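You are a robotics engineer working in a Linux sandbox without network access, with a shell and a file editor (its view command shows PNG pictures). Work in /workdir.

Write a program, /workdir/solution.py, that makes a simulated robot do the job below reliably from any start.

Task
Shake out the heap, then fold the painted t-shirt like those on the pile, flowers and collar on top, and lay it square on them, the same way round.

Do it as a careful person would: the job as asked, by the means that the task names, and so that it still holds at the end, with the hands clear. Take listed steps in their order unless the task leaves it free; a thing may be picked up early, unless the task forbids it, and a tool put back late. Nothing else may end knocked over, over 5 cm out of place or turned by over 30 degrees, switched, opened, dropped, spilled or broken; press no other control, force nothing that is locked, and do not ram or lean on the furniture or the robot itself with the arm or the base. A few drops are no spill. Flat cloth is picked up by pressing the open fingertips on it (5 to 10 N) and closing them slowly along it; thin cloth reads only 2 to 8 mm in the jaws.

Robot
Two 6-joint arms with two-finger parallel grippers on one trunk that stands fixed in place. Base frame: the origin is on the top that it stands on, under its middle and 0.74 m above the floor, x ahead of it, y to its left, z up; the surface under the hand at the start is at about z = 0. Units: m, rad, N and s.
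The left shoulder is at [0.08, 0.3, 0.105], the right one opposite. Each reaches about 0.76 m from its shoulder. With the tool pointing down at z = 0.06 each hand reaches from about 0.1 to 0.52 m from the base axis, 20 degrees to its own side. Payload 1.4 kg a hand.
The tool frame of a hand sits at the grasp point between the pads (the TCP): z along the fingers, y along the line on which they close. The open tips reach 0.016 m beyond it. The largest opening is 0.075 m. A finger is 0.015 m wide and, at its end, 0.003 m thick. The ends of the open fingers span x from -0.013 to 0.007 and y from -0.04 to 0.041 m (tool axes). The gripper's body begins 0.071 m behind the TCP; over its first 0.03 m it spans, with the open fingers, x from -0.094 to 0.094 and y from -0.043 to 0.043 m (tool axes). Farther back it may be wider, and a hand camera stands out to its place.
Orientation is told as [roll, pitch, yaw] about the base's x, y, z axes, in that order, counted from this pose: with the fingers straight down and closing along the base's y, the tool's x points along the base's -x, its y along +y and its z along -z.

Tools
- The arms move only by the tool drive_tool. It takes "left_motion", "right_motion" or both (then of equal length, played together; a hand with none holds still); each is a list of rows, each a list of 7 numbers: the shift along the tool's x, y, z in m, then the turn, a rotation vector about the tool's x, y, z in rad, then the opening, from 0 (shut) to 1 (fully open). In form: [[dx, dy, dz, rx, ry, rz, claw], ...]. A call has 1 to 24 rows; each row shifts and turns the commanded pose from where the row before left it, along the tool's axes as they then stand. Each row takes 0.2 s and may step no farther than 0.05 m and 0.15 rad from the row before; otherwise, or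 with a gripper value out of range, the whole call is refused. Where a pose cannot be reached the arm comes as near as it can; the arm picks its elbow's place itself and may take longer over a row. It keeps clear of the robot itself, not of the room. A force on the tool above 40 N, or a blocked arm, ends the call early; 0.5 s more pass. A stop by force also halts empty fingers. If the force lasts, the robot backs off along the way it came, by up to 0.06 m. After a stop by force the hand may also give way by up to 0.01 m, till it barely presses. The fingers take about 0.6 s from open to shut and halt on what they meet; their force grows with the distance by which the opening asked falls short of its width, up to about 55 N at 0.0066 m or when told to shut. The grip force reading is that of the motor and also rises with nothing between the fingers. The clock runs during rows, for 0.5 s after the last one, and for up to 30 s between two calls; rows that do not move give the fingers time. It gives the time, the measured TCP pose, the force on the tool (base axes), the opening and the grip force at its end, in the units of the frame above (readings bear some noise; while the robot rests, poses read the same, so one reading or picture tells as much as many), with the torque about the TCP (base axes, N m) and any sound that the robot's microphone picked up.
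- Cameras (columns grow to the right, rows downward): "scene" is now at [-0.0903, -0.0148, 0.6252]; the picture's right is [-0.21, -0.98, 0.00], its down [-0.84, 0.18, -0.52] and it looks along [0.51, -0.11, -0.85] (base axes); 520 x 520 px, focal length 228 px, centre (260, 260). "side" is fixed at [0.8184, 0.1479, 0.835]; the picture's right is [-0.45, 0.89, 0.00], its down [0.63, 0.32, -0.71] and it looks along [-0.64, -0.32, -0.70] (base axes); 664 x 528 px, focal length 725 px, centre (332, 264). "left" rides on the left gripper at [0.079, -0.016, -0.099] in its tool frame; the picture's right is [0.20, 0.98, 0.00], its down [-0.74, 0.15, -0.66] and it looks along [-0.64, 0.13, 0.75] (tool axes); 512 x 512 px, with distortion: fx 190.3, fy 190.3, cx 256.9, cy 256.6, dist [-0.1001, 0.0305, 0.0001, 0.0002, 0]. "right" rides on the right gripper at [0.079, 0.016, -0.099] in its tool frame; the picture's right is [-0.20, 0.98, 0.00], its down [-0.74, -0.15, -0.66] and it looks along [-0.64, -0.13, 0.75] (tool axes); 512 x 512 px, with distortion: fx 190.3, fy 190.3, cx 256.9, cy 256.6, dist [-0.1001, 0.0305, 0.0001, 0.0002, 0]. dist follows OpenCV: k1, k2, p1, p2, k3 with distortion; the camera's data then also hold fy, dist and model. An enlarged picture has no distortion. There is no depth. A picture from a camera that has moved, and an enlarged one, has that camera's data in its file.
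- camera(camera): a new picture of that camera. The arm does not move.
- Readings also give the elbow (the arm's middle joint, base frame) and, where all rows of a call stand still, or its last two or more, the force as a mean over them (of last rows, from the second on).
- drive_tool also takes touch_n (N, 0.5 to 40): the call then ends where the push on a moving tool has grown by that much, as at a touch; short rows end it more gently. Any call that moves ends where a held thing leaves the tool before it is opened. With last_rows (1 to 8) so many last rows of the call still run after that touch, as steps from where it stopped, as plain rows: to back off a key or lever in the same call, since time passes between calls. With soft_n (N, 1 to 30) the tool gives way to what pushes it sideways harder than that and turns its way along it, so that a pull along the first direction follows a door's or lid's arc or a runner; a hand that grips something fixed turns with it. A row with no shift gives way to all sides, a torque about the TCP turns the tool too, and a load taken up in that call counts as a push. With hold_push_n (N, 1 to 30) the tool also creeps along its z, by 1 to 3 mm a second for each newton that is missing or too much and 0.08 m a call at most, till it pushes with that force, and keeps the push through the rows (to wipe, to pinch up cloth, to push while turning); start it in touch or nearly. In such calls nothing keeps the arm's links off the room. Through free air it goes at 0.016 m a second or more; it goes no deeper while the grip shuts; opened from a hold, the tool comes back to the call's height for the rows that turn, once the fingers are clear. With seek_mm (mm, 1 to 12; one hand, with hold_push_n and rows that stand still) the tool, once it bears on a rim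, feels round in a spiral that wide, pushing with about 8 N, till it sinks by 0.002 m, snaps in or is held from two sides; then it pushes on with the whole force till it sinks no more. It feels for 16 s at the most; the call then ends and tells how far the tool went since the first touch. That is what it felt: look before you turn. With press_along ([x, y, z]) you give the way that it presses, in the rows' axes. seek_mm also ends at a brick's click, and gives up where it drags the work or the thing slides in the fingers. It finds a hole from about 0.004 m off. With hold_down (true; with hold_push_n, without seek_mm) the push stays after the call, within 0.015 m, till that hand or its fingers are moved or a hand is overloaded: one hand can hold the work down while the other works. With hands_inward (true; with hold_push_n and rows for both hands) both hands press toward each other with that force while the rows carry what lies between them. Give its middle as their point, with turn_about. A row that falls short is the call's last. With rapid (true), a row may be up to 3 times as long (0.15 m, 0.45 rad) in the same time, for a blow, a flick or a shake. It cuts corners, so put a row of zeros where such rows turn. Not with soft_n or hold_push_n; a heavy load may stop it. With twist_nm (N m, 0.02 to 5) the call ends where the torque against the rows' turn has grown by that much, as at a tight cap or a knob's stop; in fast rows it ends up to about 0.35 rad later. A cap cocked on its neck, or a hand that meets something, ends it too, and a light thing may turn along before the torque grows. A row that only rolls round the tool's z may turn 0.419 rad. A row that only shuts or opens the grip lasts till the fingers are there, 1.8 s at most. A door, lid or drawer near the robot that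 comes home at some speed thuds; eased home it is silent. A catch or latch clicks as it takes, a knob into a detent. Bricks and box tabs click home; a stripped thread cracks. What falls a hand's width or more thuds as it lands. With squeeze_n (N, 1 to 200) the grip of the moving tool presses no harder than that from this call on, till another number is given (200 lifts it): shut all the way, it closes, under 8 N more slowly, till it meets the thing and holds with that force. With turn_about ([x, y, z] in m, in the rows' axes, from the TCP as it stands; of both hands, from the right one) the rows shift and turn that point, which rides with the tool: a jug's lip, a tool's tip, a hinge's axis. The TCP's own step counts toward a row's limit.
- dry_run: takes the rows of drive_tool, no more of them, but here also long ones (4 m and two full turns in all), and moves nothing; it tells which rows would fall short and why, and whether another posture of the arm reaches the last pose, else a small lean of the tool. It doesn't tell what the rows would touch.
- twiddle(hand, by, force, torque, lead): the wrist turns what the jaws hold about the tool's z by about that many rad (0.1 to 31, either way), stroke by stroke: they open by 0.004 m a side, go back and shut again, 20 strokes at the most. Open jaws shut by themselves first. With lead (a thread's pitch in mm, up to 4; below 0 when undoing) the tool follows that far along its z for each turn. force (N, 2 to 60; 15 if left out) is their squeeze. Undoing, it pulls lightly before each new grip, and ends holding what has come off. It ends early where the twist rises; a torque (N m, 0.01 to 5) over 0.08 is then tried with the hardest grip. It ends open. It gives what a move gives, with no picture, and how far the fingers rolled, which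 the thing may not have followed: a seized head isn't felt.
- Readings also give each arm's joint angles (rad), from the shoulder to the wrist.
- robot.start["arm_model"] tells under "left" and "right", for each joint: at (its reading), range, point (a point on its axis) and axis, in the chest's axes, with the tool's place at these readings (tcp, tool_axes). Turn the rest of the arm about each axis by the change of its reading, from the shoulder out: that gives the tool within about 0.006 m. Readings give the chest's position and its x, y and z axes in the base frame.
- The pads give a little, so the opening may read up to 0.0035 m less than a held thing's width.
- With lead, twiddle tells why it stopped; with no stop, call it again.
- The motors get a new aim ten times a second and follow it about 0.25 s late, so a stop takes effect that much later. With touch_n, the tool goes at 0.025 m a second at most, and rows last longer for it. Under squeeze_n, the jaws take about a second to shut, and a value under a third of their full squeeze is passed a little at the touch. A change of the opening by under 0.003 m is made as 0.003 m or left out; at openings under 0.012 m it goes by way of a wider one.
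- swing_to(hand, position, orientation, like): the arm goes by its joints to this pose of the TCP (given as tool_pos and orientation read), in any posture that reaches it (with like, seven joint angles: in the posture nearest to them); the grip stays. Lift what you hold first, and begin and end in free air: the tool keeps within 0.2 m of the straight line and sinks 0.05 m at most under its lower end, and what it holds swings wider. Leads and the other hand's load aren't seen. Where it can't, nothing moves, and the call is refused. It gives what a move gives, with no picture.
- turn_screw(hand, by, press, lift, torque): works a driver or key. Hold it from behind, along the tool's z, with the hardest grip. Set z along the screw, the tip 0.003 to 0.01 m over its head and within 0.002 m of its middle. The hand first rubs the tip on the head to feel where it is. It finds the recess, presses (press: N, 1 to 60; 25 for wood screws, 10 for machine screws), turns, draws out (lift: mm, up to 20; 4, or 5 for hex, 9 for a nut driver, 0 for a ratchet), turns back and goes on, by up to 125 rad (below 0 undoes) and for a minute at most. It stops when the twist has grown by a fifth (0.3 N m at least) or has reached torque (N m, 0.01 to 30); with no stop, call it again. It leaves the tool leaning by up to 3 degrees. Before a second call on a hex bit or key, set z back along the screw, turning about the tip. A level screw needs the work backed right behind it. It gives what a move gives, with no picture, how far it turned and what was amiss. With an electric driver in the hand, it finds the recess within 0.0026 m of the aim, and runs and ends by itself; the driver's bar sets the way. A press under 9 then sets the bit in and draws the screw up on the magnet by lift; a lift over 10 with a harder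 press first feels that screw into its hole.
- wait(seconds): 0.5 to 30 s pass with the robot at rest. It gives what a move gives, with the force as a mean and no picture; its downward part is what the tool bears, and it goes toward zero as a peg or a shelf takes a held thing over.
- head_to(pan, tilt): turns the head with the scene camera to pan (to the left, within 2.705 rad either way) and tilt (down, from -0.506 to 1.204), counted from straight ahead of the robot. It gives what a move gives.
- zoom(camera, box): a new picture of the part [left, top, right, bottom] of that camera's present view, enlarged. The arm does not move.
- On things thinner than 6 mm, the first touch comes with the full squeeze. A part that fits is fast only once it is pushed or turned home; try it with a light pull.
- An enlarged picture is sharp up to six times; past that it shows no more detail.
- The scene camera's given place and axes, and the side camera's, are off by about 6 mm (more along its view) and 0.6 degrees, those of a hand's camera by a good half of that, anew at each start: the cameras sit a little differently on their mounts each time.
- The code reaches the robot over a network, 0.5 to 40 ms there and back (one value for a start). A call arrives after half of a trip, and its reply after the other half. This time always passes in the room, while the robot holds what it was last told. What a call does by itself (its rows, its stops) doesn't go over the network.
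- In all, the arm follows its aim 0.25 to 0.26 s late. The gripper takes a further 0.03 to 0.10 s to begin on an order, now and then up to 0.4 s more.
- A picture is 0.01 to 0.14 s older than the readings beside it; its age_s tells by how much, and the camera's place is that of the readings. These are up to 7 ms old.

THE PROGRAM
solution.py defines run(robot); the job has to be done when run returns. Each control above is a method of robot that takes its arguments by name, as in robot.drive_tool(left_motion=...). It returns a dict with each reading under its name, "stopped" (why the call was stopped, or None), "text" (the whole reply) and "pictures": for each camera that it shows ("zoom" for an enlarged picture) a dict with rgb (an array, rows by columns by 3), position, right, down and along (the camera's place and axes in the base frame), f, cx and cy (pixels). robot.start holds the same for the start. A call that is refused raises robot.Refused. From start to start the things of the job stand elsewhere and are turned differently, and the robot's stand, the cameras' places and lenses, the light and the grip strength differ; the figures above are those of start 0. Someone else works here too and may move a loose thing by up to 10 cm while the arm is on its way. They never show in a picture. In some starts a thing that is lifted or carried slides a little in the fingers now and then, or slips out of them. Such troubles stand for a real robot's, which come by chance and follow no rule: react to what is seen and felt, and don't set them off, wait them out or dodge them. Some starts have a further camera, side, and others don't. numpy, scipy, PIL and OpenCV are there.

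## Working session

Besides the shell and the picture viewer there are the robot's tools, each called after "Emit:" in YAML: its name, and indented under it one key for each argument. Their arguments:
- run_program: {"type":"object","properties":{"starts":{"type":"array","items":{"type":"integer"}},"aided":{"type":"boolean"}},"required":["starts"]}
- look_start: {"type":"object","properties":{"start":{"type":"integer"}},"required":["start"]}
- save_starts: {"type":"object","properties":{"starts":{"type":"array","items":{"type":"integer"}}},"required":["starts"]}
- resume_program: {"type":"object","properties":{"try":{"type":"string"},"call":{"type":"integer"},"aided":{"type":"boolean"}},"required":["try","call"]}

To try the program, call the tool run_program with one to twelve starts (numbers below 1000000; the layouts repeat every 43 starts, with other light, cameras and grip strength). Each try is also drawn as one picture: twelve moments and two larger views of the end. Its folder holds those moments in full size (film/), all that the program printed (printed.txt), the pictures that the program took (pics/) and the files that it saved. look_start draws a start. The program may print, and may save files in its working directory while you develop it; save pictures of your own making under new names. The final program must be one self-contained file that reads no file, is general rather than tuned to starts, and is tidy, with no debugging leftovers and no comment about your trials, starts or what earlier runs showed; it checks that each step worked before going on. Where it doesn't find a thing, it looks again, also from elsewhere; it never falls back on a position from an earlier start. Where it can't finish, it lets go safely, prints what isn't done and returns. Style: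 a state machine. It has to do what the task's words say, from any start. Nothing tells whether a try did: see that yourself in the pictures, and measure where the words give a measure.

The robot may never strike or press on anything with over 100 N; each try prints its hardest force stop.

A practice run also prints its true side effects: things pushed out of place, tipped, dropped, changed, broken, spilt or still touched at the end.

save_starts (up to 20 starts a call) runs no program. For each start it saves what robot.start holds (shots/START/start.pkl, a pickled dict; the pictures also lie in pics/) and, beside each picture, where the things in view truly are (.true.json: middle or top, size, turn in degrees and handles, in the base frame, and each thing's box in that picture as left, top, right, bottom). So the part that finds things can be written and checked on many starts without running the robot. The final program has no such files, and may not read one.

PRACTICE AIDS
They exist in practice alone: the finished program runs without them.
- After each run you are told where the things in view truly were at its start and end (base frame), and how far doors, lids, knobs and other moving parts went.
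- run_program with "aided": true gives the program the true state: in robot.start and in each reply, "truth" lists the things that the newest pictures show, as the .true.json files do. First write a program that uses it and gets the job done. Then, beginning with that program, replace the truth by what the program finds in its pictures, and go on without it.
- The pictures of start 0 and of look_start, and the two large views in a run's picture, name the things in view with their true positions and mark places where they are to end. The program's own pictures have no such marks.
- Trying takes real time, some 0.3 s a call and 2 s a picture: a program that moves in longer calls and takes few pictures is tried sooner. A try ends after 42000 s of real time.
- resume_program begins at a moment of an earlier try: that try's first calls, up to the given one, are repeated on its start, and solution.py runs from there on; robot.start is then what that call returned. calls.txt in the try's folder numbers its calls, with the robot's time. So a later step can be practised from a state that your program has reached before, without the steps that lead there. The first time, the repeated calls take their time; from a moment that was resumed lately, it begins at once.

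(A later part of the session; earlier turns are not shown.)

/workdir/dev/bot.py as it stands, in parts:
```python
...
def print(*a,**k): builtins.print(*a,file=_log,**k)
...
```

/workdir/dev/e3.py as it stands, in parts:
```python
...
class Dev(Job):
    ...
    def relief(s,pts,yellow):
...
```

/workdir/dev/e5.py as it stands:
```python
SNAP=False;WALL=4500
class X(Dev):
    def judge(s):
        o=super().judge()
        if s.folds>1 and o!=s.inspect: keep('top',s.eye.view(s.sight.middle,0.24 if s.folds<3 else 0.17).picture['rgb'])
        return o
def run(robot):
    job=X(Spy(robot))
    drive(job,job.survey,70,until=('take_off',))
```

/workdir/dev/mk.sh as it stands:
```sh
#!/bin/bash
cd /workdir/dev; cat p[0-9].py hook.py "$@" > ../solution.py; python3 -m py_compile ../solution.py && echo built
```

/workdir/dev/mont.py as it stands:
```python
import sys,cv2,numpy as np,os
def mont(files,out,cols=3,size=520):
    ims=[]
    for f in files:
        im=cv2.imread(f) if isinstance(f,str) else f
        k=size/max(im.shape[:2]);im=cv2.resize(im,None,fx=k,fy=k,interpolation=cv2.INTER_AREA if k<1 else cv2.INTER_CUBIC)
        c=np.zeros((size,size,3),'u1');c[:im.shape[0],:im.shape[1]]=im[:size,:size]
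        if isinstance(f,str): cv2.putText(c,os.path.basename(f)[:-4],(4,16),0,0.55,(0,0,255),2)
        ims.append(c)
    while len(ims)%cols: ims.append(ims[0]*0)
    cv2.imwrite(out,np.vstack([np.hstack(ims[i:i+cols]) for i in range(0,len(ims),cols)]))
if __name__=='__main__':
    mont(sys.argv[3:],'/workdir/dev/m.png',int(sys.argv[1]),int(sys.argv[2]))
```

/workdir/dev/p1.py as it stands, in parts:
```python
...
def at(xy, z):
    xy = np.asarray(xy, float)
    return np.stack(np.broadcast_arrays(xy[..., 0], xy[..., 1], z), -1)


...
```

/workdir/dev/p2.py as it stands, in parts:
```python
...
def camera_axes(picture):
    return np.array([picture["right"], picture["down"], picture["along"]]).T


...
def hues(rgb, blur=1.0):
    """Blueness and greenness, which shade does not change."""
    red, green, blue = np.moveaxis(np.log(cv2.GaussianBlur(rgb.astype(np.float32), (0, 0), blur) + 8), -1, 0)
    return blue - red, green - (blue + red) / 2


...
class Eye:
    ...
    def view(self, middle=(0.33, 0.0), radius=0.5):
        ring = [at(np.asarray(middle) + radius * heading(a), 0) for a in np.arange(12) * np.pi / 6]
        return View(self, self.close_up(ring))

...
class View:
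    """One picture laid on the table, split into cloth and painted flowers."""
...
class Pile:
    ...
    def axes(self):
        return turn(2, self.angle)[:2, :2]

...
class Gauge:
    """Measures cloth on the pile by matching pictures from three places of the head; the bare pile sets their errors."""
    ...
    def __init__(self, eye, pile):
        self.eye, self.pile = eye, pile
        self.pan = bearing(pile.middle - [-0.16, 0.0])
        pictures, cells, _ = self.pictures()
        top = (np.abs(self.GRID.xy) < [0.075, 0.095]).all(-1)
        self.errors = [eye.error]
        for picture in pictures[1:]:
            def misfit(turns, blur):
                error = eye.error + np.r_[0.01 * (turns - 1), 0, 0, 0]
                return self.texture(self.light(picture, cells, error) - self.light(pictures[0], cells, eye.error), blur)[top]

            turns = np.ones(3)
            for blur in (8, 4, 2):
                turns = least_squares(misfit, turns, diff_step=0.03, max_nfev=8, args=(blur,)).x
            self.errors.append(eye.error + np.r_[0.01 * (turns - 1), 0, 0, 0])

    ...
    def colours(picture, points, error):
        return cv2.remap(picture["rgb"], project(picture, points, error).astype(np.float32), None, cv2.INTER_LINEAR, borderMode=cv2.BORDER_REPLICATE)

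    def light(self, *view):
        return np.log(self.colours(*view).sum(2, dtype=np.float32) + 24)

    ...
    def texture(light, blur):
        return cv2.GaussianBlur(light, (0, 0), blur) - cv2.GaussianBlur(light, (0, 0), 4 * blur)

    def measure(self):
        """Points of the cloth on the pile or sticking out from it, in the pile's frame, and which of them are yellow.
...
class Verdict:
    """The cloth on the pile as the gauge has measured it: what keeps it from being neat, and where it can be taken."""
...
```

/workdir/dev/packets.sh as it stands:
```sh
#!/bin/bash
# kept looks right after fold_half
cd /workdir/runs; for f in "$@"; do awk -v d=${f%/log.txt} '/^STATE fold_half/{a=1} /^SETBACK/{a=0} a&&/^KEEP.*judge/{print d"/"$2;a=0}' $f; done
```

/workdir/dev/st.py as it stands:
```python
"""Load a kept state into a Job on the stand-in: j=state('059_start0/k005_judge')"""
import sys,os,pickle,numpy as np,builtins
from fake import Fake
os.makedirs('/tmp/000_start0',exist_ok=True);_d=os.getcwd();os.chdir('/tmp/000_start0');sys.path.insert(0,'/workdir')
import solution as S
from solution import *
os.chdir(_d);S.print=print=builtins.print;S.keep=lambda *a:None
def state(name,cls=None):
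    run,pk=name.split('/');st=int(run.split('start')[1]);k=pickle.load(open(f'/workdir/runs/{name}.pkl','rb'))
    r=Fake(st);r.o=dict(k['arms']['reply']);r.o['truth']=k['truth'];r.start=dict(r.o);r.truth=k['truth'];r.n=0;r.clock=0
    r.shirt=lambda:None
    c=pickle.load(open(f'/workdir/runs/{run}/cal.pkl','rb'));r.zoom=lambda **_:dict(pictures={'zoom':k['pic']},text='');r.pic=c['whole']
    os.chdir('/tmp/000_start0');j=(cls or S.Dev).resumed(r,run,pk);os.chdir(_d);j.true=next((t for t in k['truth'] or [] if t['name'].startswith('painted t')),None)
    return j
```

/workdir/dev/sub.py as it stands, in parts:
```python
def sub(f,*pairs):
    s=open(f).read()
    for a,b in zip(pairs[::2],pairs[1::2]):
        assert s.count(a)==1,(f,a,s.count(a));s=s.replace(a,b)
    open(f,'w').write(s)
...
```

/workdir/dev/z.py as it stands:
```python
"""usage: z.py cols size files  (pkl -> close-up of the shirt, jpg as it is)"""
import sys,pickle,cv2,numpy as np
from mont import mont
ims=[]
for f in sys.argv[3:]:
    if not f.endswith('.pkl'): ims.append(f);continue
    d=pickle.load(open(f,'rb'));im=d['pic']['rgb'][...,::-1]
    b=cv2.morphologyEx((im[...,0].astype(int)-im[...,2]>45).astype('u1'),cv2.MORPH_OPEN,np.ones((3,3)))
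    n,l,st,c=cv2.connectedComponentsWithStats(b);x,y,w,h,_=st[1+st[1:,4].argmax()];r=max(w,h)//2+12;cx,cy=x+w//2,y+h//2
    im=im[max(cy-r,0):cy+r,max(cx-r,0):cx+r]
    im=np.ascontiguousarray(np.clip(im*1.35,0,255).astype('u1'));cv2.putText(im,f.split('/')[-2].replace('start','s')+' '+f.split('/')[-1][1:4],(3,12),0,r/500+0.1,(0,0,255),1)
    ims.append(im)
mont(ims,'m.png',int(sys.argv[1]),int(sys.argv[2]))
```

```bash
cd /workdir/dev; python3 t67.py ../runs/09[2-6]*/log.txt ../runs/08[5-9]*/log.txt ../runs/090*/log.txt 2>&1 | grep -v OWN; cat e6.py; ls ../runs/097_start2/film ../runs/097_start29/film ../runs/097_start8/film
```

```text
092_start1 strip [0.191 0.424] hem [[86, -211], [-29, -204]] neck [1, 207]
   after: fold [9, -82] turn -5.0 len 0.221 hem [[93, -262], [-30, -254]] neck [8, -310] 0.002 land [[73, -246, 0.03], [-72, -244, 0.032]]
093_start9 strip [0.182 0.423] hem [[44, -211], [-52, -204]] neck [0, 205]
   after: fold [-3, -74] turn -2.0 len 0.231 hem [[43, -237], [-60, -228]] neck [-39, -272] 0.026 land [[66, -257, 0.035], [-66, -260, 0.027]]
094_start1 strip [0.191 0.423] hem [[86, -211], [-29, -204]] neck [1, 207]
   after: fold [10, -75] turn -5.0 len 0.217 hem [[85, -253], [-31, -242]] neck [-2, -291] 0.002 land [[70, -241, 0.063], [-74, -243, 0.034]]
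095_start1 strip [0.191 0.423] hem [[86, -211], [-29, -204]] neck [1, 207]
   after: fold [20, -89] turn -10.0 len 0.23 hem [[88, -255], [-29, -250]] neck [-4, -317] 0.002 land [[72, -268, 0.064], [-73, -270, 0.033]]
096_start9 strip [0.182 0.423] hem [[44, -211], [-52, -204]] neck [0, 205]
   after: fold [-9, -116] turn 10.0 len 0.237 hem [[53, -262], [-44, -259]] neck [15, -307] 0.044 land [[73, -276, 0.035], [-62, -271, 0.03]]
085_start17 strip [0.19  0.424] hem [[33, -207], [-25, -210]] neck [-6, 209]
   after: fold [1, -23] turn -2.0 len 0.208 hem [[34, -220], [-26, -227]] neck [7, -204] 0.018 land [[70, -169, 0.032], [-72, -168, 0.035]]
086_start1 strip [0.173 0.425] hem [[13, -206], [-50, -199]] neck [-7, 211]
   after: fold [13, -45] turn -11.0 len 0.197 hem [[-5, -236], [-18, -221]] neck [-14, -132] 0.033 land [[-62, -166, 0.038], [56, -172, 0.032]]
087_start5 strip [0.177 0.426] hem [[14, -202], [-4, -195]] neck [15, 211]
   after: fold [26, -68] turn -24.0 len 0.174 hem [[5, -232], [-8, -214]] neck [15, -139] 0.055 land [[-65, -168, 0.036], [61, -176, 0.033]]
088_start9 strip [0.189 0.427] hem [[69, -220], [-21, -205]] neck [-6, 207]
   after: fold [14, -58] turn -5.0 len 0.222 hem [[141, -241], [-24, -237]] neck [-10, -267] 0.002 land [[73, -218, 0.038], [-67, -220, 0.032]]
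089_start0 strip [0.193 0.426] hem [[54, -192], [-31, -211]] neck [1, 210]
   after: fold [-2, -57] turn 2.0 len 0.23 hem [[53, -215], [-23, -238]] neck [9, -263] 0.002 land [[-71, -213, 0.035], [74, -217, 0.035]]
089_start12 strip [0.185 0.423] hem [[35, -205], [-26, -214]] neck [-15, 205]
   after: fold [-33, -97] turn 22.0 len 0.198 hem [[46, -228], [-8, -257]] neck [-26, -191] 0.038 land [[67, -197, 0.038], [-66, -204, 0.038]]
089_start14 strip [0.188 0.423] hem [[42, -216], [-20, -210]] neck [-11, 206]
   after: fold [-8, -69] turn 5.0 len 0.236 hem [[58, -250], [-8, -252]] neck [-2, -237] 0.047 land [[67, -213, 0.036], [-68, -224, 0.035]]
089_start18 strip [0.185 0.425] hem [[13, -202], [-23, -205]] neck [-4, 209]
   after: fold [-35, -73] turn 13.0 len 0.204 hem [[26, -229], [-7, -242]] neck [-28, -189] 0.035 land [[-68, -218, 0.038], [67, -224, 0.034]]
089_start19 strip [0.187 0.427] hem [[30, -186], [-35, -210]] neck [-2, 212]
   after: fold [-5, -53] turn 1.0 len 0.219 hem [[30, -209], [-28, -240]] neck [-5, -253] 0.004 land [[69, -216, 0.035], [-69, -213, 0.036]]
089_start2 strip [0.188 0.424] hem [[50, -202], [-26, -199]] neck [-2, 206]
089_start21 strip [0.192 0.427] hem [[14, -205], [-24, -212]] neck [-16, 207]
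   after: fold [-11, -75] turn 7.0 len 0.207 hem [[25, -248], [-18, -265]] neck [-19, -220] 0.041 land [[70, -213, 0.038], [-67, -213, 0.035]]
089_start23 strip [0.187 0.42 ] hem [[18, -195], [-28, -206]] neck [2, 211]
   after: fold [13, -55] turn -8.0 len 0.192 hem [[11, -225], [-36, -232]] neck [35, -212] 0.04 land [[67, -224, 0.037], [-70, -223, 0.036]]
089_start3 strip [0.182 0.423] hem [[42, -206], [-32, -208]] neck [-2, 206]
   after: fold [-9, -88] turn 5.0 len 0.205 hem [[44, -258], [-28, -270]] neck [-29, -205] 0.039 land [[66, -229, 0.034], [-67, -228, 0.036]]
SNAP=False;WALL=4200
class X(Dev):
    def judge(s):
        o=super().judge()
        if s.folds>2 and o!=s.inspect: keep('top',s.eye.view(s.sight.middle,0.24 if s.folds<3 else 0.17).picture['rgb']);return s.stack
        return o
    def shot(s):
        p=np.mean([s.arms.pose(h)[0] for h in HANDS],0);P=[at(p[:2]+[x,y],z) for x in(-.2,.2) for y in(-.22,.18) for z in(0,0.1)]
        keep('carry',s.eye.close_up(P)['rgb'])
        if 'side' in SIDECAM:
            c=SIDECAM['side'];q=project(c,np.array(P));keep('carry',s.robot.zoom(camera='side',box=[float(v) for v in(*q.min(0).clip(0),*np.minimum(q.max(0),c['rgb'].shape[1::-1]))])['pictures']['zoom']['rgb'])
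    def stack(s):
        def move(*legs):
            if len(legs)<5: return Arms.move(s.arms,*legs)
            for part in(legs[:-3],legs[-3:]): Arms.move(s.arms,*part);s.shot()
        s.arms.move=move
        try: return super().stack()
        finally: del s.arms.move
SIDECAM={}
def run(robot):
    print('BEGIN',time.ctime())
    job=X.resumed(Spy(robot),f'091_start{START}',{1:'k008_judge',9:'k007_judge',16:'k008_judge'}[START])
    with suppress(robot.Refused): SIDECAM.update(robot.camera(camera='side')['pictures'])
    drive(job,job.judge,8,until=('take_corner','take_off','tug'))
    print('END',time.ctime())
../runs/097_start2/film:
00_0s.png
01_13s.png
02_39s.png
03_60s.png
04_83s.png
05_95s.png
06_123s.png
07_156s.png
08_214s.png
09_270s.png
10_334s.png
11_344s.png

../runs/097_start29/film:
00_0s.png
01_13s.png
02_53s.png
03_72s.png
04_84s.png
05_123s.png
06_157s.png
07_224s.png
08_283s.png
09_380s.png
10_463s.png
11_465s.png

../runs/097_start8/film:
00_0s.png
01_13s.png
02_30s.png
03_58s.png
04_74s.png
05_85s.png
06_103s.png
07_152s.png
08_193s.png
09_243s.png
10_287s.png
11_297s.png
```

```bash
cd /workdir/dev; ls ../runs/097_start17/film ../runs/095_start1/*.jpg; python3 z.py 3 520 ../runs/095_start1/*top.jpg ../runs/095_start1/*carry.jpg ../runs/095_start1/*inspect.jpg
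```

```text
../runs/095_start1/k001_judge.jpg
../runs/095_start1/k002_judge.jpg
../runs/095_start1/k003_top.jpg
../runs/095_start1/k004_carry.jpg
../runs/095_start1/k005_carry.jpg
../runs/095_start1/k006_carry.jpg
../runs/095_start1/k007_carry.jpg
../runs/095_start1/k008_inspect.jpg
../runs/095_start1/k009_relief.jpg

../runs/097_start17/film:
00_0s.png
01_14s.png
02_45s.png
03_71s.png
04_79s.png
05_107s.png
06_150s.png
07_188s.png
08_268s.png
09_336s.png
10_372s.png
11_377s.png
```

View /workdir/dev/m.png

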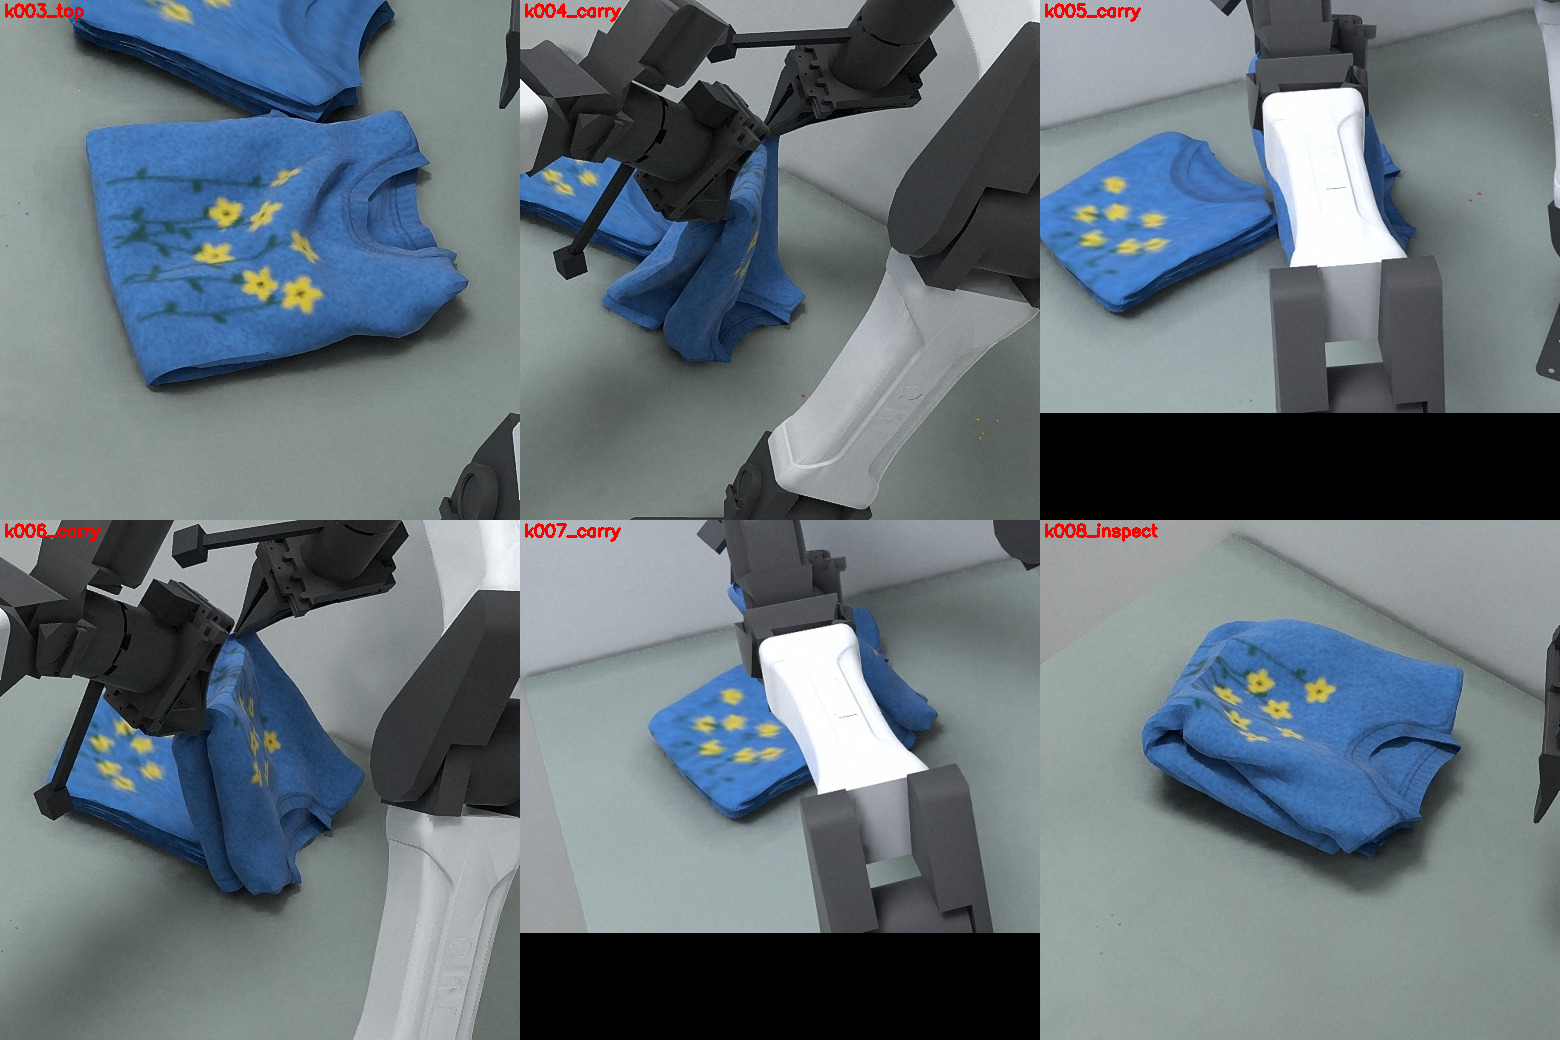

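View /workdir/runs/097_start17/film/09_336s.png

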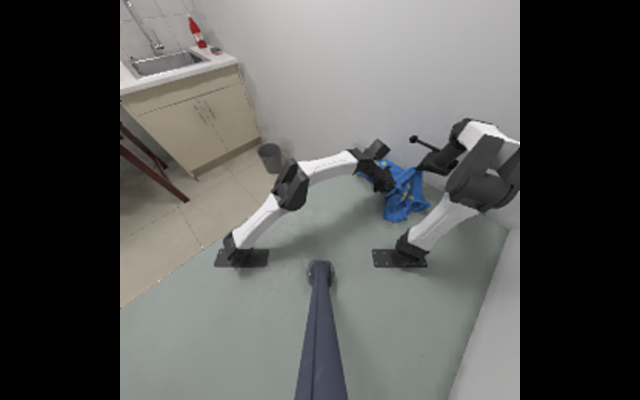

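```bash
cd /workdir/dev; S=$(./packets.sh 089*/log.txt 09*/log.txt); echo $S; python3 t64.py $S; grep -E 'OWN|lag' ../runs/095_start1/log.txt | tail -6
```

```text
089*/k010_judge 089*/k007_judge 089*/k014_judge 089*/k010_judge 089*/k011_judge 089*/k016_judge 089*/k009_judge 089*/k014_judge 09*/k010_judge 09*/k010_judge 09*/k009_judge 09*/k002_judge 09*/k002_judge 09*/k002_judge 09*/k002_judge 09*/k002_judge 09*/k011_judge 09*/k010_judge 09*/k011_judge 09*/k016_judge 09*/k008_judge 09*/k008_judge
  [lag [-0.  1.  7.] [ 7.  3. -1.] tip [ 0.43  -0.213  0.163] [ 0.566 -0.291  0.171] 0
  [lag [-1.  2. -0.] [ 7.  3. -0.] tip [ 0.471 -0.137  0.133] [ 0.603 -0.212  0.124] 0
  [lag [ 0.  2. -4.] [ 1.  3. -8.] tip [ 0.482 -0.106  0.069] [ 0.619 -0.18   0.073] 0
  [lag [0. 1. 5.] [-0. -0.  5.] tip [ 0.481 -0.071  0.113] [ 0.607 -0.191  0.12 ] 0
  [lag [-1. -1. -0.] [-3. -0. -1.] tip [0.321 0.301 0.16 ] [ 0.35  -0.388  0.101] 0
OWN corners [[-53, -109, 51], [113, -104, 53], [131, 72, 44], [-74, 101, 71]] neck [27, 111, 43] hem,cuffs [[-59, 62, 51], [97, 62, 47], [82, 44, 69], [1, 48, 46]] top 0.089 est [4, -1, 0]Traceback (most recent call last):
  File "/workdir/dev/t64.py", line 7, in <module>
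    j=state(n);j.state='judge';f=j.judge();P=j.pile
  File "/workdir/dev/st.py", line 9, in state
    run,pk=name.split('/');st=int(run.split('start')[1]);k=pickle.load(open(f'/workdir/runs/{name}.pkl','rb'))
                                  ~~~~~~~~~~~~~~~~~~^^^
IndexError: list index out of range
```

```bash
cd /workdir/runs; S=$(../dev/packets.sh 095*/log.txt 096*/log.txt 097*/log.txt); cd ../dev; python3 t64.py $S
```

```text
095_start1/k002_judge cost 4.0 tries 1 tail [42, 83, 73] end [[0.083, -0.099], [-0.074, -0.092]]
096_start9/k002_judge cost 7.5 tries 2 tail [0, -3, -11] end [[-0.069, -0.097], [0.075, -0.093]]
097_start17/k011_judge cost 6.6 tries 1 tail [40, 94, 70] end [[0.083, -0.096], [-0.07, -0.096]]
097_start2/k010_judge cost 5.8 tries 1 tail [2, -4, -17] end [[-0.064, -0.097], [0.073, -0.087]]
097_start24/k011_judge cost 3.8 tries 1 tail [18, 31, 35] end [[-0.072, -0.096], [0.082, -0.092]]
097_start29/k016_judge cost 5.6 tries 1 tail [2, -3, -15] end [[-0.062, -0.097], [0.072, -0.087]]
097_start4/k008_judge cost 2.7 tries 1 tail [17, 33, 40] end [[-0.073, -0.095], [0.083, -0.086]]
097_start8/k008_judge cost 3.7 tries 1 tail [25, 51, 65] end [[-0.07, -0.094], [0.081, -0.089]]
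```

View /workdir/dev/m.png

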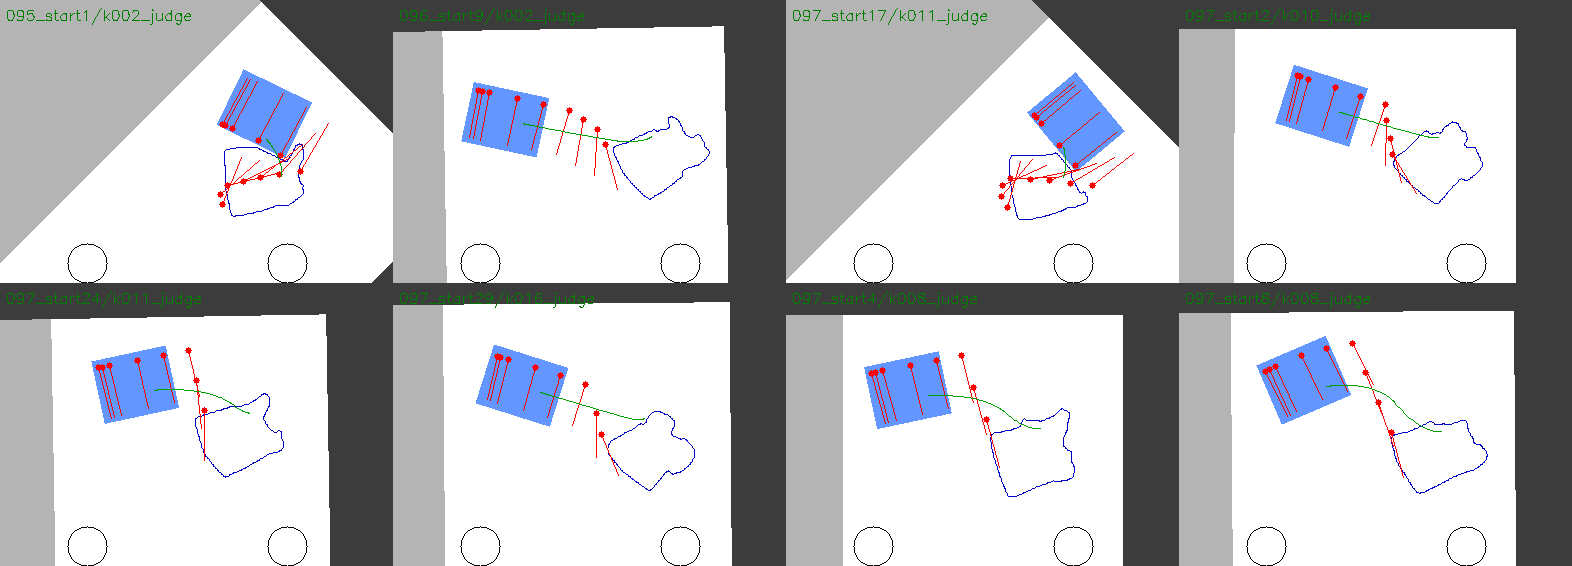

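```bash
cd /workdir/dev; sed -n '1,/^class Gauge/p' p2.py; ls ../runs/097_start2/pics | tr '\n' ' ' | cut -c1-1800; grep -n 'head_to' ../runs/097_start2/log.txt | head -20
```

```text
# ------------------------------------------------------------------ vision

class Grid:
    """A view from straight above: rows run against x, columns against y."""

    def __init__(self, x_range, y_range, step):
        self.step = step
        self.corner = np.array([x_range[1], y_range[1]])
        rows, cols = np.mgrid[:round((x_range[1] - x_range[0]) / step), :round((y_range[1] - y_range[0]) / step)]
        self.xy = self.corner - step * np.stack([rows, cols], -1)
        self.shape = rows.shape

    def cell(self, xy):
        return (self.corner - np.asarray(xy)[..., :2]) / self.step

    def sample(self, image, xy):
        cell = np.moveaxis(self.cell(xy), -1, 0)
        flat = ndimage.map_coordinates(image.astype(np.float32, copy=False), cell.reshape(2, -1), order=1, mode="nearest")
        return flat.reshape(cell.shape[1:])

    def fill(self, polygon):
        mask = np.zeros(self.shape, np.uint8)
        cv2.fillPoly(mask, [np.round(self.cell(polygon)[:, ::-1] * 16).astype(np.int32)], 1, shift=4)
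        return mask > 0

    def depth(self, mask):
        """Signed distance to the mask's rim, positive inside."""
        inner, outer = (cv2.distanceTransform(m.astype(np.uint8), cv2.DIST_L2, 5) for m in (mask, ~mask))
        return np.where(mask, inner - 0.5, 0.5 - outer).clip(-1e3, 1e3) * np.float32(self.step)

    def outline(self, mask):
        """The largest outer contour, counterclockwise from above."""
        contours = cv2.findContours(mask.astype(np.uint8), cv2.RETR_EXTERNAL, cv2.CHAIN_APPROX_NONE)[0]
        return self.corner - self.step * max(contours, key=cv2.contourArea)[:, 0, ::-1]

    def area(self, mask):
        return mask.sum() * self.step ** 2


def camera_axes(picture):
    return np.array([picture["right"], picture["down"], picture["along"]]).T


def project(picture, points, error=np.zeros(6)):
    """Pixels of points; error is the turn and shift of the camera on its mount, in its own axes."""
    rays = ((points - picture["position"]) @ camera_axes(picture) - error[3:]) @ Rotation.from_rotvec(error[:3]).as_matrix()
    return rays[..., :2] / rays[..., 2:].clip(1e-3) * picture["f"] + [picture["cx"], picture["cy"]]


def top_view(picture, grid, z=0.0, error=np.zeros(6)):
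    """The picture laid on a level plane, and where on that plane it shows anything."""
    pixels = project(picture, np.dstack([grid.xy, np.full(grid.shape, z)]), error).astype(np.float32)
    height, width = picture["rgb"].shape[:2]
    seen = ((pixels > 0) & (pixels < [width - 1, height - 1])).all(-1)
    return cv2.remap(picture["rgb"], pixels, None, cv2.INTER_LINEAR, borderMode=cv2.BORDER_REPLICATE), seen


def hues(rgb, blur=1.0):
    """Blueness and greenness, which shade does not change."""
    red, green, blue = np.moveaxis(np.log(cv2.GaussianBlur(rgb.astype(np.float32), (0, 0), blur) + 8), -1, 0)
    return blue - red, green - (blue + red) / 2


def blobs(mask, least):
    """The connected parts of at least so many cells, the largest first."""
    count, labels, stats, _ = cv2.connectedComponentsWithStats(mask.astype(np.uint8))
    order = 1 + np.argsort(-stats[1:, cv2.CC_STAT_AREA])
    return [labels == i for i in order if stats[i, cv2.CC_STAT_AREA] >= least]


def morph(mask, operation, radius):
    kernel = cv2.getStructuringElement(cv2.MORPH_ELLIPSE, (2 * radius + 1, 2 * radius + 1))
    return cv2.morphologyEx(mask.astype(np.uint8), operation, kernel) > 0


def find_table(pictures):
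    """The room around the table, and the blueness of the table top in this light; the later pictures count first."""
    grid = Grid((-0.8, 1.2), (-1.0, 1.0), 0.006)
    rgb, seen = top_view(pictures[0], grid)
    for picture in pictures[1:]:
        more, shown = top_view(picture, grid)
        rgb[shown], seen = more[shown], seen | shown
    blue, green = hues(rgb, 1.5)
    x, y = np.moveaxis(grid.xy, -1, 0)
    near = seen & (np.abs(x - 0.08) < 0.1) & (np.abs(y) < 0.18) & (blue < np.median(blue[seen]) + 0.15)
    near &= rgb[..., 1] > 0.7 * np.median(rgb[..., 1][near])
    table_blue = np.median(blue[near])
    blue, green = blue - table_blue, green - np.median(green[near])
    lit = seen & (rgb[..., 1] > 0.6 * np.median(rgb[..., 1][near])) & (blue < 0.12)
    votes = np.where((blue > -0.09) & (green > -0.028), 1.0, -1.0)[lit][::3]
    points = grid.xy[lit][::3]

    def rectangle(angle):
        normals = np.array([heading(angle + k * np.pi / 2) for k in range(4)])
        spans, offsets, steps = points @ normals.T, np.full(4, 0.3), np.arange(0, 1.2, 0.005)
        for k in list(range(4)) * 2:
            within = (np.delete(spans - offsets, k, 1) < 0).all(1)
            gain = np.cumsum(np.histogram(spans[within, k], steps, weights=votes[within])[0])
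            offsets[k] = steps[1 + np.argmax(gain)]
        return votes[(spans < offsets).all(1)].sum(), angle, normals, offsets

    rough = max(map(rectangle, np.radians(np.arange(0, 90, 5))), key=lambda r: r[0])[1]
    normals, offsets = max(map(rectangle, rough + np.radians(np.arange(-3, 3.1, 0.5))), key=lambda r: r[0])[2:]
    beyond = grid.xy @ normals.T - offsets
    walled = np.zeros(4, bool)
    for k in range(4):
        strip = (beyond[..., k] > 0.02) & (beyond[..., k] < 0.1) & (np.delete(beyond, k, -1) < 0).all(-1)
        walled[k] = (blue[strip & seen] < -0.1).sum() <= 0.15 * (strip & seen).sum()
    return Room(normals, offsets, walled), table_blue


def find_fingertip(picture, tip, pointing):
    """The pixel where the shut fingers end, as a sharp dark wedge near the given point; None if unclear."""
    expected = project(picture, tip)
    way = unit(expected - project(picture, tip - 0.05 * pointing))
    millimetre = np.array([way, across(way)]) * 0.001 * picture["f"] / norm(tip - picture["position"])
    pixels = expected + np.moveaxis(np.mgrid[-50:50:0.5, -50:50:0.5], 0, -1) @ millimetre
    light = np.log(cv2.GaussianBlur(picture["rgb"].max(2).astype(np.float32), (0, 0), 1.5) + 8)
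    light = cv2.remap(light, pixels.astype(np.float32), None, cv2.INTER_LINEAR, borderMode=cv2.BORDER_REPLICATE)

    def beside(ahead, aside):
        return light[44 + 2 * ahead:156 + 2 * ahead, 44 + 2 * aside:156 + 2 * aside]

    inside = np.max([beside(-1, 0), beside(-3, -1), beside(-3, 1), beside(-6, 0), beside(-12, 0), beside(-20, 0)], 0)
    ahead = np.min([beside(2, 0), beside(2, -4), beside(2, 4), beside(6, 0)], 0)
    flanks = np.min([beside(-2, -10), beside(-2, 10), beside(-7, -14), beside(-7, 14)], 0)
    contrast = np.minimum(ahead, flanks + 0.1) - inside
    if contrast.max() < 0.22:
        return None
    row, col = 44 + np.array(np.unravel_index(contrast.argmax(), contrast.shape))
    slope = np.gradient(light[row - 8:row - 3].mean(0))
    edges = col - 24 + np.argmin(slope[col - 24:col]), col + np.argmax(slope[col:col + 24])
    return pixels[row, sum(edges) // 2] if 8 < edges[1] - edges[0] < 30 else None


class Eye:
    """The scene camera, which looks at the table through enlarged pictures."""
    GRID = Grid((-0.16, 0.86), (-0.62, 0.62), 0.002)

    def __init__(self, robot):
        self.robot = robot
        self.error = np.zeros(6)
        self.room, self.table_blue = find_table([self.face(pan) for pan in (-1.6, 1.6, 0.0)])

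    @property
    def place(self):
        return self.whole["position"] + camera_axes(self.whole) @ self.error[3:]

    def face(self, pan=0.0, tilt=0.98):
        self.robot.head_to(pan=float(pan), tilt=tilt)
        self.whole = self.robot.camera(camera="scene")["pictures"]["scene"]
        return self.whole

    def close_up(self, points):
        """An enlarged picture that holds all the points."""
        pixels = project(self.whole, np.asarray(points), self.error)
        size = np.array(self.whole["rgb"].shape[1::-1])
        half = np.minimum(np.ptp(pixels, axis=0).max() / 2 + 2, size / 2)
        middle = np.clip((pixels.min(0) + pixels.max(0)) / 2, half, size - half)
        box = [float(v) for v in (*(middle - half), *(middle + half))]
        return self.robot.zoom(camera="scene", box=box)["pictures"]["zoom"]

    def uncovered(self, points, balls, radii):
        """By what angle points stand clear of the balls in the picture."""
        rays, rims = points - self.whole["position"], balls - self.whole["position"]
        cosines = (rays / norm(rays)[..., None]) @ (rims / norm(rims)[:, None]).T
        return (np.arccos(cosines.clip(-1, 1)) - radii / norm(rims)).min(-1)

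    def view(self, middle=(0.33, 0.0), radius=0.5):
        ring = [at(np.asarray(middle) + radius * heading(a), 0) for a in np.arange(12) * np.pi / 6]
        return View(self, self.close_up(ring))

    def sees_flowers(self, points):
        """Whether there is yellow paint about the points."""
        picture = self.close_up(points)
        columns, rows = project(picture, points, self.error).T
        blue, green = (ndimage.map_coordinates(hue, [rows, columns], order=1) for hue in hues(picture["rgb"]))
        blue -= self.table_blue
        return np.mean((blue < -0.25) & (green > 0.08)) > 0.01 and np.mean(blue > 0.47) > 0.3

    def onto_table(self, points):
        """Where raised points seem to lie on the table."""
        return (self.place + (points - self.place) * self.place[2] / (self.place[2] - points[..., 2:]))[..., :2]

    def at_height(self, xy, z):
        """Where things at a height are that seem to lie on the table at xy."""
        return self.place[:2] + (xy - self.place[:2]) * (1 - z / self.place[2])


class View:
    """One picture laid on the table, split into cloth and painted flowers."""

    def __init__(self, eye, picture):
        self.grid, self.picture = eye.GRID, picture
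        self.rgb, self.seen = top_view(picture, self.grid, 0.0, eye.error)
        blue, green = hues(self.rgb, 0.7)
        blue -= eye.table_blue
        cloth = morph(self.seen & (blue > 0.47), cv2.MORPH_OPEN, 1)
        self.yellow = self.seen & (blue < -0.25) & (green > 0.08) & morph(cloth, cv2.MORPH_DILATE, 6)
        self.cloth = ndimage.binary_fill_holes(morph(cloth | self.yellow, cv2.MORPH_CLOSE, 2))


class Pile:
    """The folded shirts: a box whose own y axis points to the collar."""
    HEIGHT = 0.042

    def __init__(self, eye, view):
        self.eye = eye
        fits = []
        for part in blobs(view.cloth, 5000):
            flowers = eye.at_height(view.grid.xy[part & view.yellow], self.HEIGHT)
            if len(flowers) > 100:
                fits.append((*self.fit(view.grid, part), flowers))
        if not fits or min(fit[0] for fit in fits) > 0.007:
            raise Setback("the pile is not to be seen")
        _, (x, y, angle, width, length), flowers = min(fits, key=lambda fit: fit[0])
        if width > length:
            angle, width, length = angle + np.pi / 2, length, width
        self.angle = angle + np.pi * ((flowers.mean(0) - [x, y]) @ across(heading(angle)) > 0)
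        self.middle, self.size = [x, y] + 0.004 * self.axes[:, 1], np.array([width + 0.008, length + 0.018])
        self.flowers, self.covered = (flowers[::len(flowers) // 80] - self.middle) @ self.axes, False

    @property
    def axes(self):
        return turn(2, self.angle)[:2, :2]

    def shadow(self, x, y, angle, width, length, heights=(0.025, 0.038)):
        """Where the box's eight corners seem to lie on the table."""
        corners = np.array([[1, 1], [-1, 1], [-1, -1], [1, -1]]) * [width / 2, length / 2] @ turn(2, angle)[:2, :2].T + [x, y]
        return np.vstack([self.eye.onto_table(at(corners, z)) for z in heights])

    def fit(self, grid, part):
        rim = grid.outline(part)[::3]
        (x, y), (width, length), degrees = cv2.minAreaRect(self.eye.at_height(rim, self.HEIGHT / 2).astype(np.float32))

        def misfit(box):
            ways = np.array([heading(box[2] + k * np.pi / 2) for k in range(4)])
            return (rim @ ways.T - (self.shadow(*box) @ ways.T).max(0)).max(1)

        box = least_squares(misfit, [x, y, np.radians(degrees), width, length], loss="cauchy", f_scale=0.002, max_nfev=25).x
        return np.abs(misfit(box)).mean(), box

    def follow(self, view):
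        """Find the pile again by its flowers, in case it has been moved, and note whether they are covered."""
        yellow = cv2.GaussianBlur(view.yellow.astype(np.float32), (0, 0), 1.0)

        def shown(poses):
            flowers = poses[:, None, :2] + spun(self.flowers, poses[:, 2:])
            return view.grid.sample(yellow, self.eye.onto_table(at(flowers, self.HEIGHT))).mean(1)

        pose = np.r_[self.middle, self.angle]
        searches = [np.mgrid[-0.009:0.01:0.0015, -0.009:0.01:0.0015, -0.1:0.11:0.025]]
        if shown(pose[None])[0] < 0.55 and view.cloth[self.mask(view.grid, -0.015)].mean() < 0.98:
            searches.insert(0, np.mgrid[-0.128:0.13:0.008, -0.128:0.13:0.008, -0.6:0.61:0.15])
        for steps in searches:
            poses = pose + steps.reshape(3, -1).T
            shares = shown(poses)
            pose = poses[shares.argmax()]
        if shares.max() > 0.6:
            self.middle, self.angle = pose[:2], pose[2]
        self.covered = shares.max() < 0.3

    def mask(self, grid, margin=0.007):
        points = self.shadow(*self.middle, self.angle, *(self.size + 2 * margin), (0.0, 0.036))
        return grid.fill(cv2.convexHull(points.astype(np.float32))[:, 0])

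    def points(self):
        """Points all over the top of the pile with one more shirt on it."""
        return at(self.middle + np.mgrid[-0.6:0.61:0.1, -0.6:0.61:0.1].reshape(2, -1).T * self.size @ self.axes.T, 0.05)

    def distance(self, xy):
        """How far points lie from the pile; below zero on it."""
        return (np.abs((np.asarray(xy)[..., :2] - self.middle) @ self.axes) - self.size / 2).max(-1)

    def over(self, points):
        """The points, raised where fingertips would else run into the pile."""
        return at(points, np.maximum(points[..., 2], np.interp(self.distance(points), [0.025, 0.05], [self.HEIGHT + 0.023, 0])))

    def clearance(self, points):
        """How far points are from the pile with one more shirt on it."""
        return np.hypot(self.distance(points).clip(0), (points[..., 2] - self.HEIGHT - 0.025).clip(0))


class Gauge:
000_left.json 000_left.png 000_right.json 000_right.png 000_scene.json 000_scene.png 000_side.json 000_side.png 002_scene.json 002_scene.png 004_scene.json 004_scene.png 006_scene.json 006_scene.png 007_zoom.json 007_zoom.png 009_zoom.json 009_zoom.png 010_zoom.json 010_zoom.png 011_zoom.json 011_zoom.png 014_zoom.json 014_zoom.png 016_zoom.json 016_zoom.png 019_zoom.json 019_zoom.png 021_zoom.json 021_zoom.png 023_zoom.json 023_zoom.png 026_zoom.json 026_zoom.png 028_zoom.json 028_zoom.png 030_zoom.json 030_zoom.png 033_zoom.json 033_zoom.png 035_zoom.json 035_zoom.png 037_zoom.json 037_zoom.png 040_zoom.json 040_zoom.png 042_zoom.json 042_zoom.png 044_zoom.json 044_zoom.png 047_zoom.json 047_zoom.png 051_zoom.json 051_zoom.png 053_zoom.json 053_zoom.png 055_zoom.json 055_zoom.png 058_zoom.json 058_zoom.png 060_zoom.json 060_zoom.png 062_zoom.json 062_zoom.png 065_zoom.json 065_zoom.png 067_zoom.json 067_zoom.png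 069_zoom.json 069_zoom.png 072_zoom.json 072_zoom.png 074_zoom.json 074_zoom.png 076_zoom.json 076_zoom.png 080_zoom.json 080_zoom.png 082_scene.json 082_scene.png 083_zoom.json 083_zoom.png 085_scene.json 085_scene.png 086_zoom.json 086_zoom.png 088_scene.json 088_scene.png 089_zoom.json 089_zoom.png 091_scene.json 091_scene.png 092_zoom.json 092_zoom.png 102_zoom.json 102_zoom.png 118_zoom.json 118_zoom.png 128_zoom.json 128_zoom.png 146_zoom.json 146_zoom.png 157_zoom.json 157_zoom.png 161_zoom.json 161_zoom.png 171_zoom.json 171_zoom.png 177_zoom.json 177_zoom.png 187_zoom.json 187_zoom.png 188_zoom.json 188_zoom.png 199_zoom.json 199_zoom.png 200_zoom.json 200_zoom.png 212_zoom.json 212_zoom.png 214_scene.json 214_scene.png 215_zoom.json 215_zoom.png 217_scene.json 217_scene.png 218_zoom.json 218_zoom.png 220_scene.json 220_scene.png 221_zoom.json 221_zoo
1:  [1 head_to wall 2 dt 2.2 t 2.2]
2:  [3 head_to wall 3 dt 3.2 t 5.4]
3:  [5 head_to wall 2 dt 2.1 t 7.5]
67:  [70 head_to wall 1 dt 2.6 t 83.2]
68:  [73 head_to wall 1 dt 1.5 t 84.7]
69:  [76 head_to wall 2 dt 2.2 t 86.9]
70:  [79 head_to wall 1 dt 1.7 t 88.6]
345:  [183 head_to wall 1 dt 1.5 t 333.7]
346:  [186 head_to wall 1 dt 1.6 t 335.3]
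347:  [189 head_to wall 2 dt 2.2 t 337.5]
348:  [192 head_to wall 1 dt 1.7 t 339.2]
```

```bash
cd /workdir/dev; cat ../runs/097_start2/pics/083_zoom.json; cat > t68.py <<'EOF'
"""gauge: compare first picture with the survey's view on the pile's top plane"""
from st import *
import glob,json
def load(f):
    d=json.load(open(f));p={k:np.array(v) if isinstance(v,list) else v for k,v in d.items()};p['rgb']=cv2.imread(f[:-4]+'png')[...,::-1].copy();return p
def survey(run):
    F=sorted(glob.glob(f'../runs/{run}/pics/*.json'));sc=[i for i,f in enumerate(F) if 'scene' in f][4:8]
    return [load(F[i+1]) for i in sc]
if __name__=='__main__':
  ims=[]
  for run in sys.argv[1:]:
    j=state(run+'/k001_judge');*P,ref=survey(run);g=j.gauge;pile=j.pile
    cells=at(pile.middle+g.GRID.xy@pile.axes.T,pile.HEIGHT)
    a=g.colours(ref,cells,j.eye.error);b=g.colours(P[0],cells,j.eye.error)
    f=lambda x:hues(x)[0][70:218,60:228].astype('f4')
    print(run,np.round(cv2.phaseCorrelate(f(a),f(b),cv2.createHanningWindow(f(a).shape[::-1],cv2.CV_32F))[0],1)*-1.25,np.degrees(j.eye.error[:3]),j.eye.error[3:])
    ims.append(np.vstack([a,b]))
  cv2.imwrite('m.png',np.hstack(ims)[...,::-1])
EOF
python3 t68.py 097_start{2,4,8,17,24,29}
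```

```text
{"position": [-0.0626, 0.0186, 0.6947], "right": [0.1874, -0.9823, 0.0], "down": [-0.2413, -0.046, -0.9694], "along": [0.9522, 0.1817, -0.2456], "f": 997.3, "cx": 255.4, "cy": -420.9, "age_s": 0.052}097_start2 [ 8.5 12.5] [-0.314  0.002 -0.289] [-0.001  0.004 -0.003]
097_start4 [4.    9.625] [ 0.019 -0.092 -0.149] [-0.001  0.009 -0.017]
097_start8 [2.25  3.875] [-0.229  0.105 -0.051] [ 0.     0.003 -0.002]
097_start17 [-3.25   0.625] [-0.383 -0.073  0.172] [-0.002  0.003 -0.004]
097_start24 [-3.25 -1.5 ] [0.266 0.296 0.242] [-0.001  0.004 -0.009]
097_start29 [10.125  1.625] [-0.695 -0.2   -0.455] [0.001 0.006 0.007]
```

```bash
cd /workdir/dev; cat sub.py; python3 - <<'EOF'
from sub import *
sub('p2.py','''        pictures, cells, _ = self.pictures()
        top = (np.abs(self.GRID.xy) < [0.075, 0.095]).all(-1)
        self.errors = [eye.error]
        for picture in pictures[1:]:
            def misfit(turns, blur):
                error = eye.error + np.r_[0.01 * (turns - 1), 0, 0, 0]
                return self.texture(self.light(picture, cells, error) - self.light(pictures[0], cells, eye.error), blur)[top]
''','''        usual = eye.view(pile.middle, 0.2).picture
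        pictures, cells, _ = self.pictures()
        top = (np.abs(self.GRID.xy) < [0.075, 0.095]).all(-1)
        self.errors = []
        for picture in pictures:
            def misfit(turns, blur):
                error = eye.error + np.r_[0.01 * (turns - 1), 0, 0, 0]
                return self.texture(self.light(picture, cells, error) - self.light(usual, cells, eye.error), blur)[top]
''')
EOF
./mk.sh e3.py e5.py; cat > t69.py <<'EOF'
"""re-judge kept reliefs with the gauge set up anew"""
from t68 import *
ims=[]
for f in sys.argv[1:]:
    run=f.split('/')[-2];pts,yel,truth,pl,G=pickle.load(open(f,'rb'));src=run if os.path.exists(f'../runs/{run}/k005_judge.pkl') or os.path.exists(f'../runs/{run}/k006_judge.pkl') else '091'+run[3:]
    j=state(src+'/k001_judge');*P,ref=survey(src);pile=j.pile;eye=j.eye
    def pics(P): return lambda s:(P,at(pile.middle+Gauge.GRID.xy@pile.axes.T,pile.HEIGHT),P[0]['position']+camera_axes(P[0])@eye.error[3:])
    eye.view=lambda *a:View(eye,ref);Gauge.pictures=pics(P);g=Gauge(eye,pile)
    vars(pile).update(pl);Gauge.pictures=pics(G[0]);m=g.measure();v=Verdict(pile,*m)
    j.robot.truth=truth;t=next(x for x in truth if x['name'].startswith('painted t'));j.robot.shirt=lambda:t;j.G=None
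    S.keep=lambda n,im:ims.append(im[...,::-1]);os.chdir('/tmp');j.relief(*m);os.chdir('/workdir/dev')
    c=(np.array(t['corners'])[:,:2]-pile.middle)@pile.axes;r=np.sort(c@v.SIDES.T,0)[2:].mean(0)-np.tile(pile.size,2)/2
    print(run,'true',(r*1000).round(),'off',(v.offsets*1000).round(),'bulge',(v.bulges*1000).round(),'top',round(v.top,3),t['top_z'],np.round(list(v.measures.values()),1),'flowers',(1000*(m[0][m[1],:2].mean(0)-pile.flowers.mean(0))).round(),m[1].sum())
while len(ims)%4: ims.append(0*ims[0])
cv2.imwrite('m.png',np.vstack([np.hstack(ims[i:i+4]) for i in range(0,len(ims),4)]))
EOF
python3 t69.py ../runs/09[1-7]*/k*relief.pkl
```

```text
def sub(f,*pairs):
    s=open(f).read()
    for a,b in zip(pairs[::2],pairs[1::2]):
        assert s.count(a)==1,(f,a,s.count(a));s=s.replace(a,b)
    open(f,'w').write(s)
def cut(f,a,b,new):
    s=open(f).read();i=s.index(a);k=s.index(b,i) if b else len(s)
    open(f,'w').write(s[:i]+new+s[k:])
built
091_start16 true [  6. -38. -29.  -1.] off [ 28. -22.  -9.  13.] bulge [13. 13. 12.  3.] top 0.093 0.098 [1.4 0.8 0.8 0.3 0.9 0.5] flowers [20.  5.] 848
091_start16 true [  7. -39. -13. -10.] off [ 23. -25.  11.   8.] bulge [15. 15.  5.  5.] top 0.1 0.102 [1.2 1.5 0.9 0.2 1.1 0.6] flowers [23. 11.] 623
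091_start16 true [ -3. -39.  -3.  -9.] off [ 22. -25.  16.   3.] bulge [29. 15.  8.  5.] top 0.104 0.107 [1.2 1.7 1.8 0.1 1.1 0.6] flowers [26. 20.] 473
091_start9 true [-10. -39.   8.  -9.] off [  9. -23.   6.  -6.] bulge [ 7. 10.  3.  3.] top 0.09 0.092 [1.2 1.3 0.6 0.  0.9 0. ] flowers [2. 1.] 1371
094_start1 true [  3. -25. -20.  -0.] off [ 22. -22.  -3.   3.] bulge [13. 13.  5.  3.] top 0.09 0.089 [ 1.1  0.9  0.8 -0.1  0.9  1.1] flowers [42. -1.] 1188
095_start1 true [ 26. -27. -26.  -8.] off [30. -7. -7. -2.] bulge [13. 13.  1.  5.] top 0.088 0.089 [ 1.5  1.1  0.8 -0.   0.8  0.6] flowers [25.  9.] 1123
096_start9 true [ -5.  19.  13. -15.] off [16. 17.  1. -3.] bulge [15. 17. 12.  8.] top 0.08 0.078 [ 0.8  0.8  1.1 -0.   0.7  1.3] flowers [ 0. 53.] 1447
097_start17 true [ 12.   0. -16.  -2.] off [23. 20. -7. 10.] bulge [28. 15.  5.  3.] top 0.08 0.088 [1.1 1.3 1.7 0.  0.7 1.1] flowers [10. 46.] 1513
097_start17 true [ 11.   3. -13.  -6.] off [23. 17. -2.  5.] bulge [23.  8.  5.  0.] top 0.083 0.089 [1.1 1.  1.4 0.2 0.7 1.1] flowers [ 3. 44.] 1348
097_start2 true [-22.   7.   8.   1.] off [ 5. 14.  5.  6.] bulge [10. 10. 10.  8.] top 0.085 0.092 [ 0.7  0.9  0.6 -0.2  0.8  1.3] flowers [24. 53.] 1339
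097_start24 true [ -4.  -4.  -4. -12.] off [-1.  3.  2. -7.] bulge [ 8. 13.  7.  8.] top 0.085 0.088 [ 0.3  0.1  0.8 -0.3  0.8  0.6] flowers [10. 24.] 1148
097_start29 true [-10.  14.  -0.   0.] off [ 5. 18. -3. 13.] bulge [10. 17. 10.  5.] top 0.085 0.094 [ 0.9  1.4  1.1 -0.3  0.8  1.6] flowers [26. 63.] 1225
097_start4 true [-3. -7. -5. -7.] off [22.  8. -8. -4.] bulge [15. 10. 17.  7.] top 0.085 0.079 [ 1.1  0.7  1.1 -0.1  0.8  0.7] flowers [11. 26.] 1359
097_start4 true [ -4. -11.   5. -11.] off [20.  6.  2. -7.] bulge [23. 10.  7.  8.] top 0.085 0.079 [ 1.   1.   1.4 -0.1  0.8  0.8] flowers [ 4. 31.] 1303
097_start8 true [ -5.  14.  -6. -10.] off [ 8.  4. -4.  2.] bulge [10. 18.  8.  3.] top 0.08 0.078 [ 0.4  0.3  1.1 -0.2  0.7  1.2] flowers [17. 46.] 1196
```

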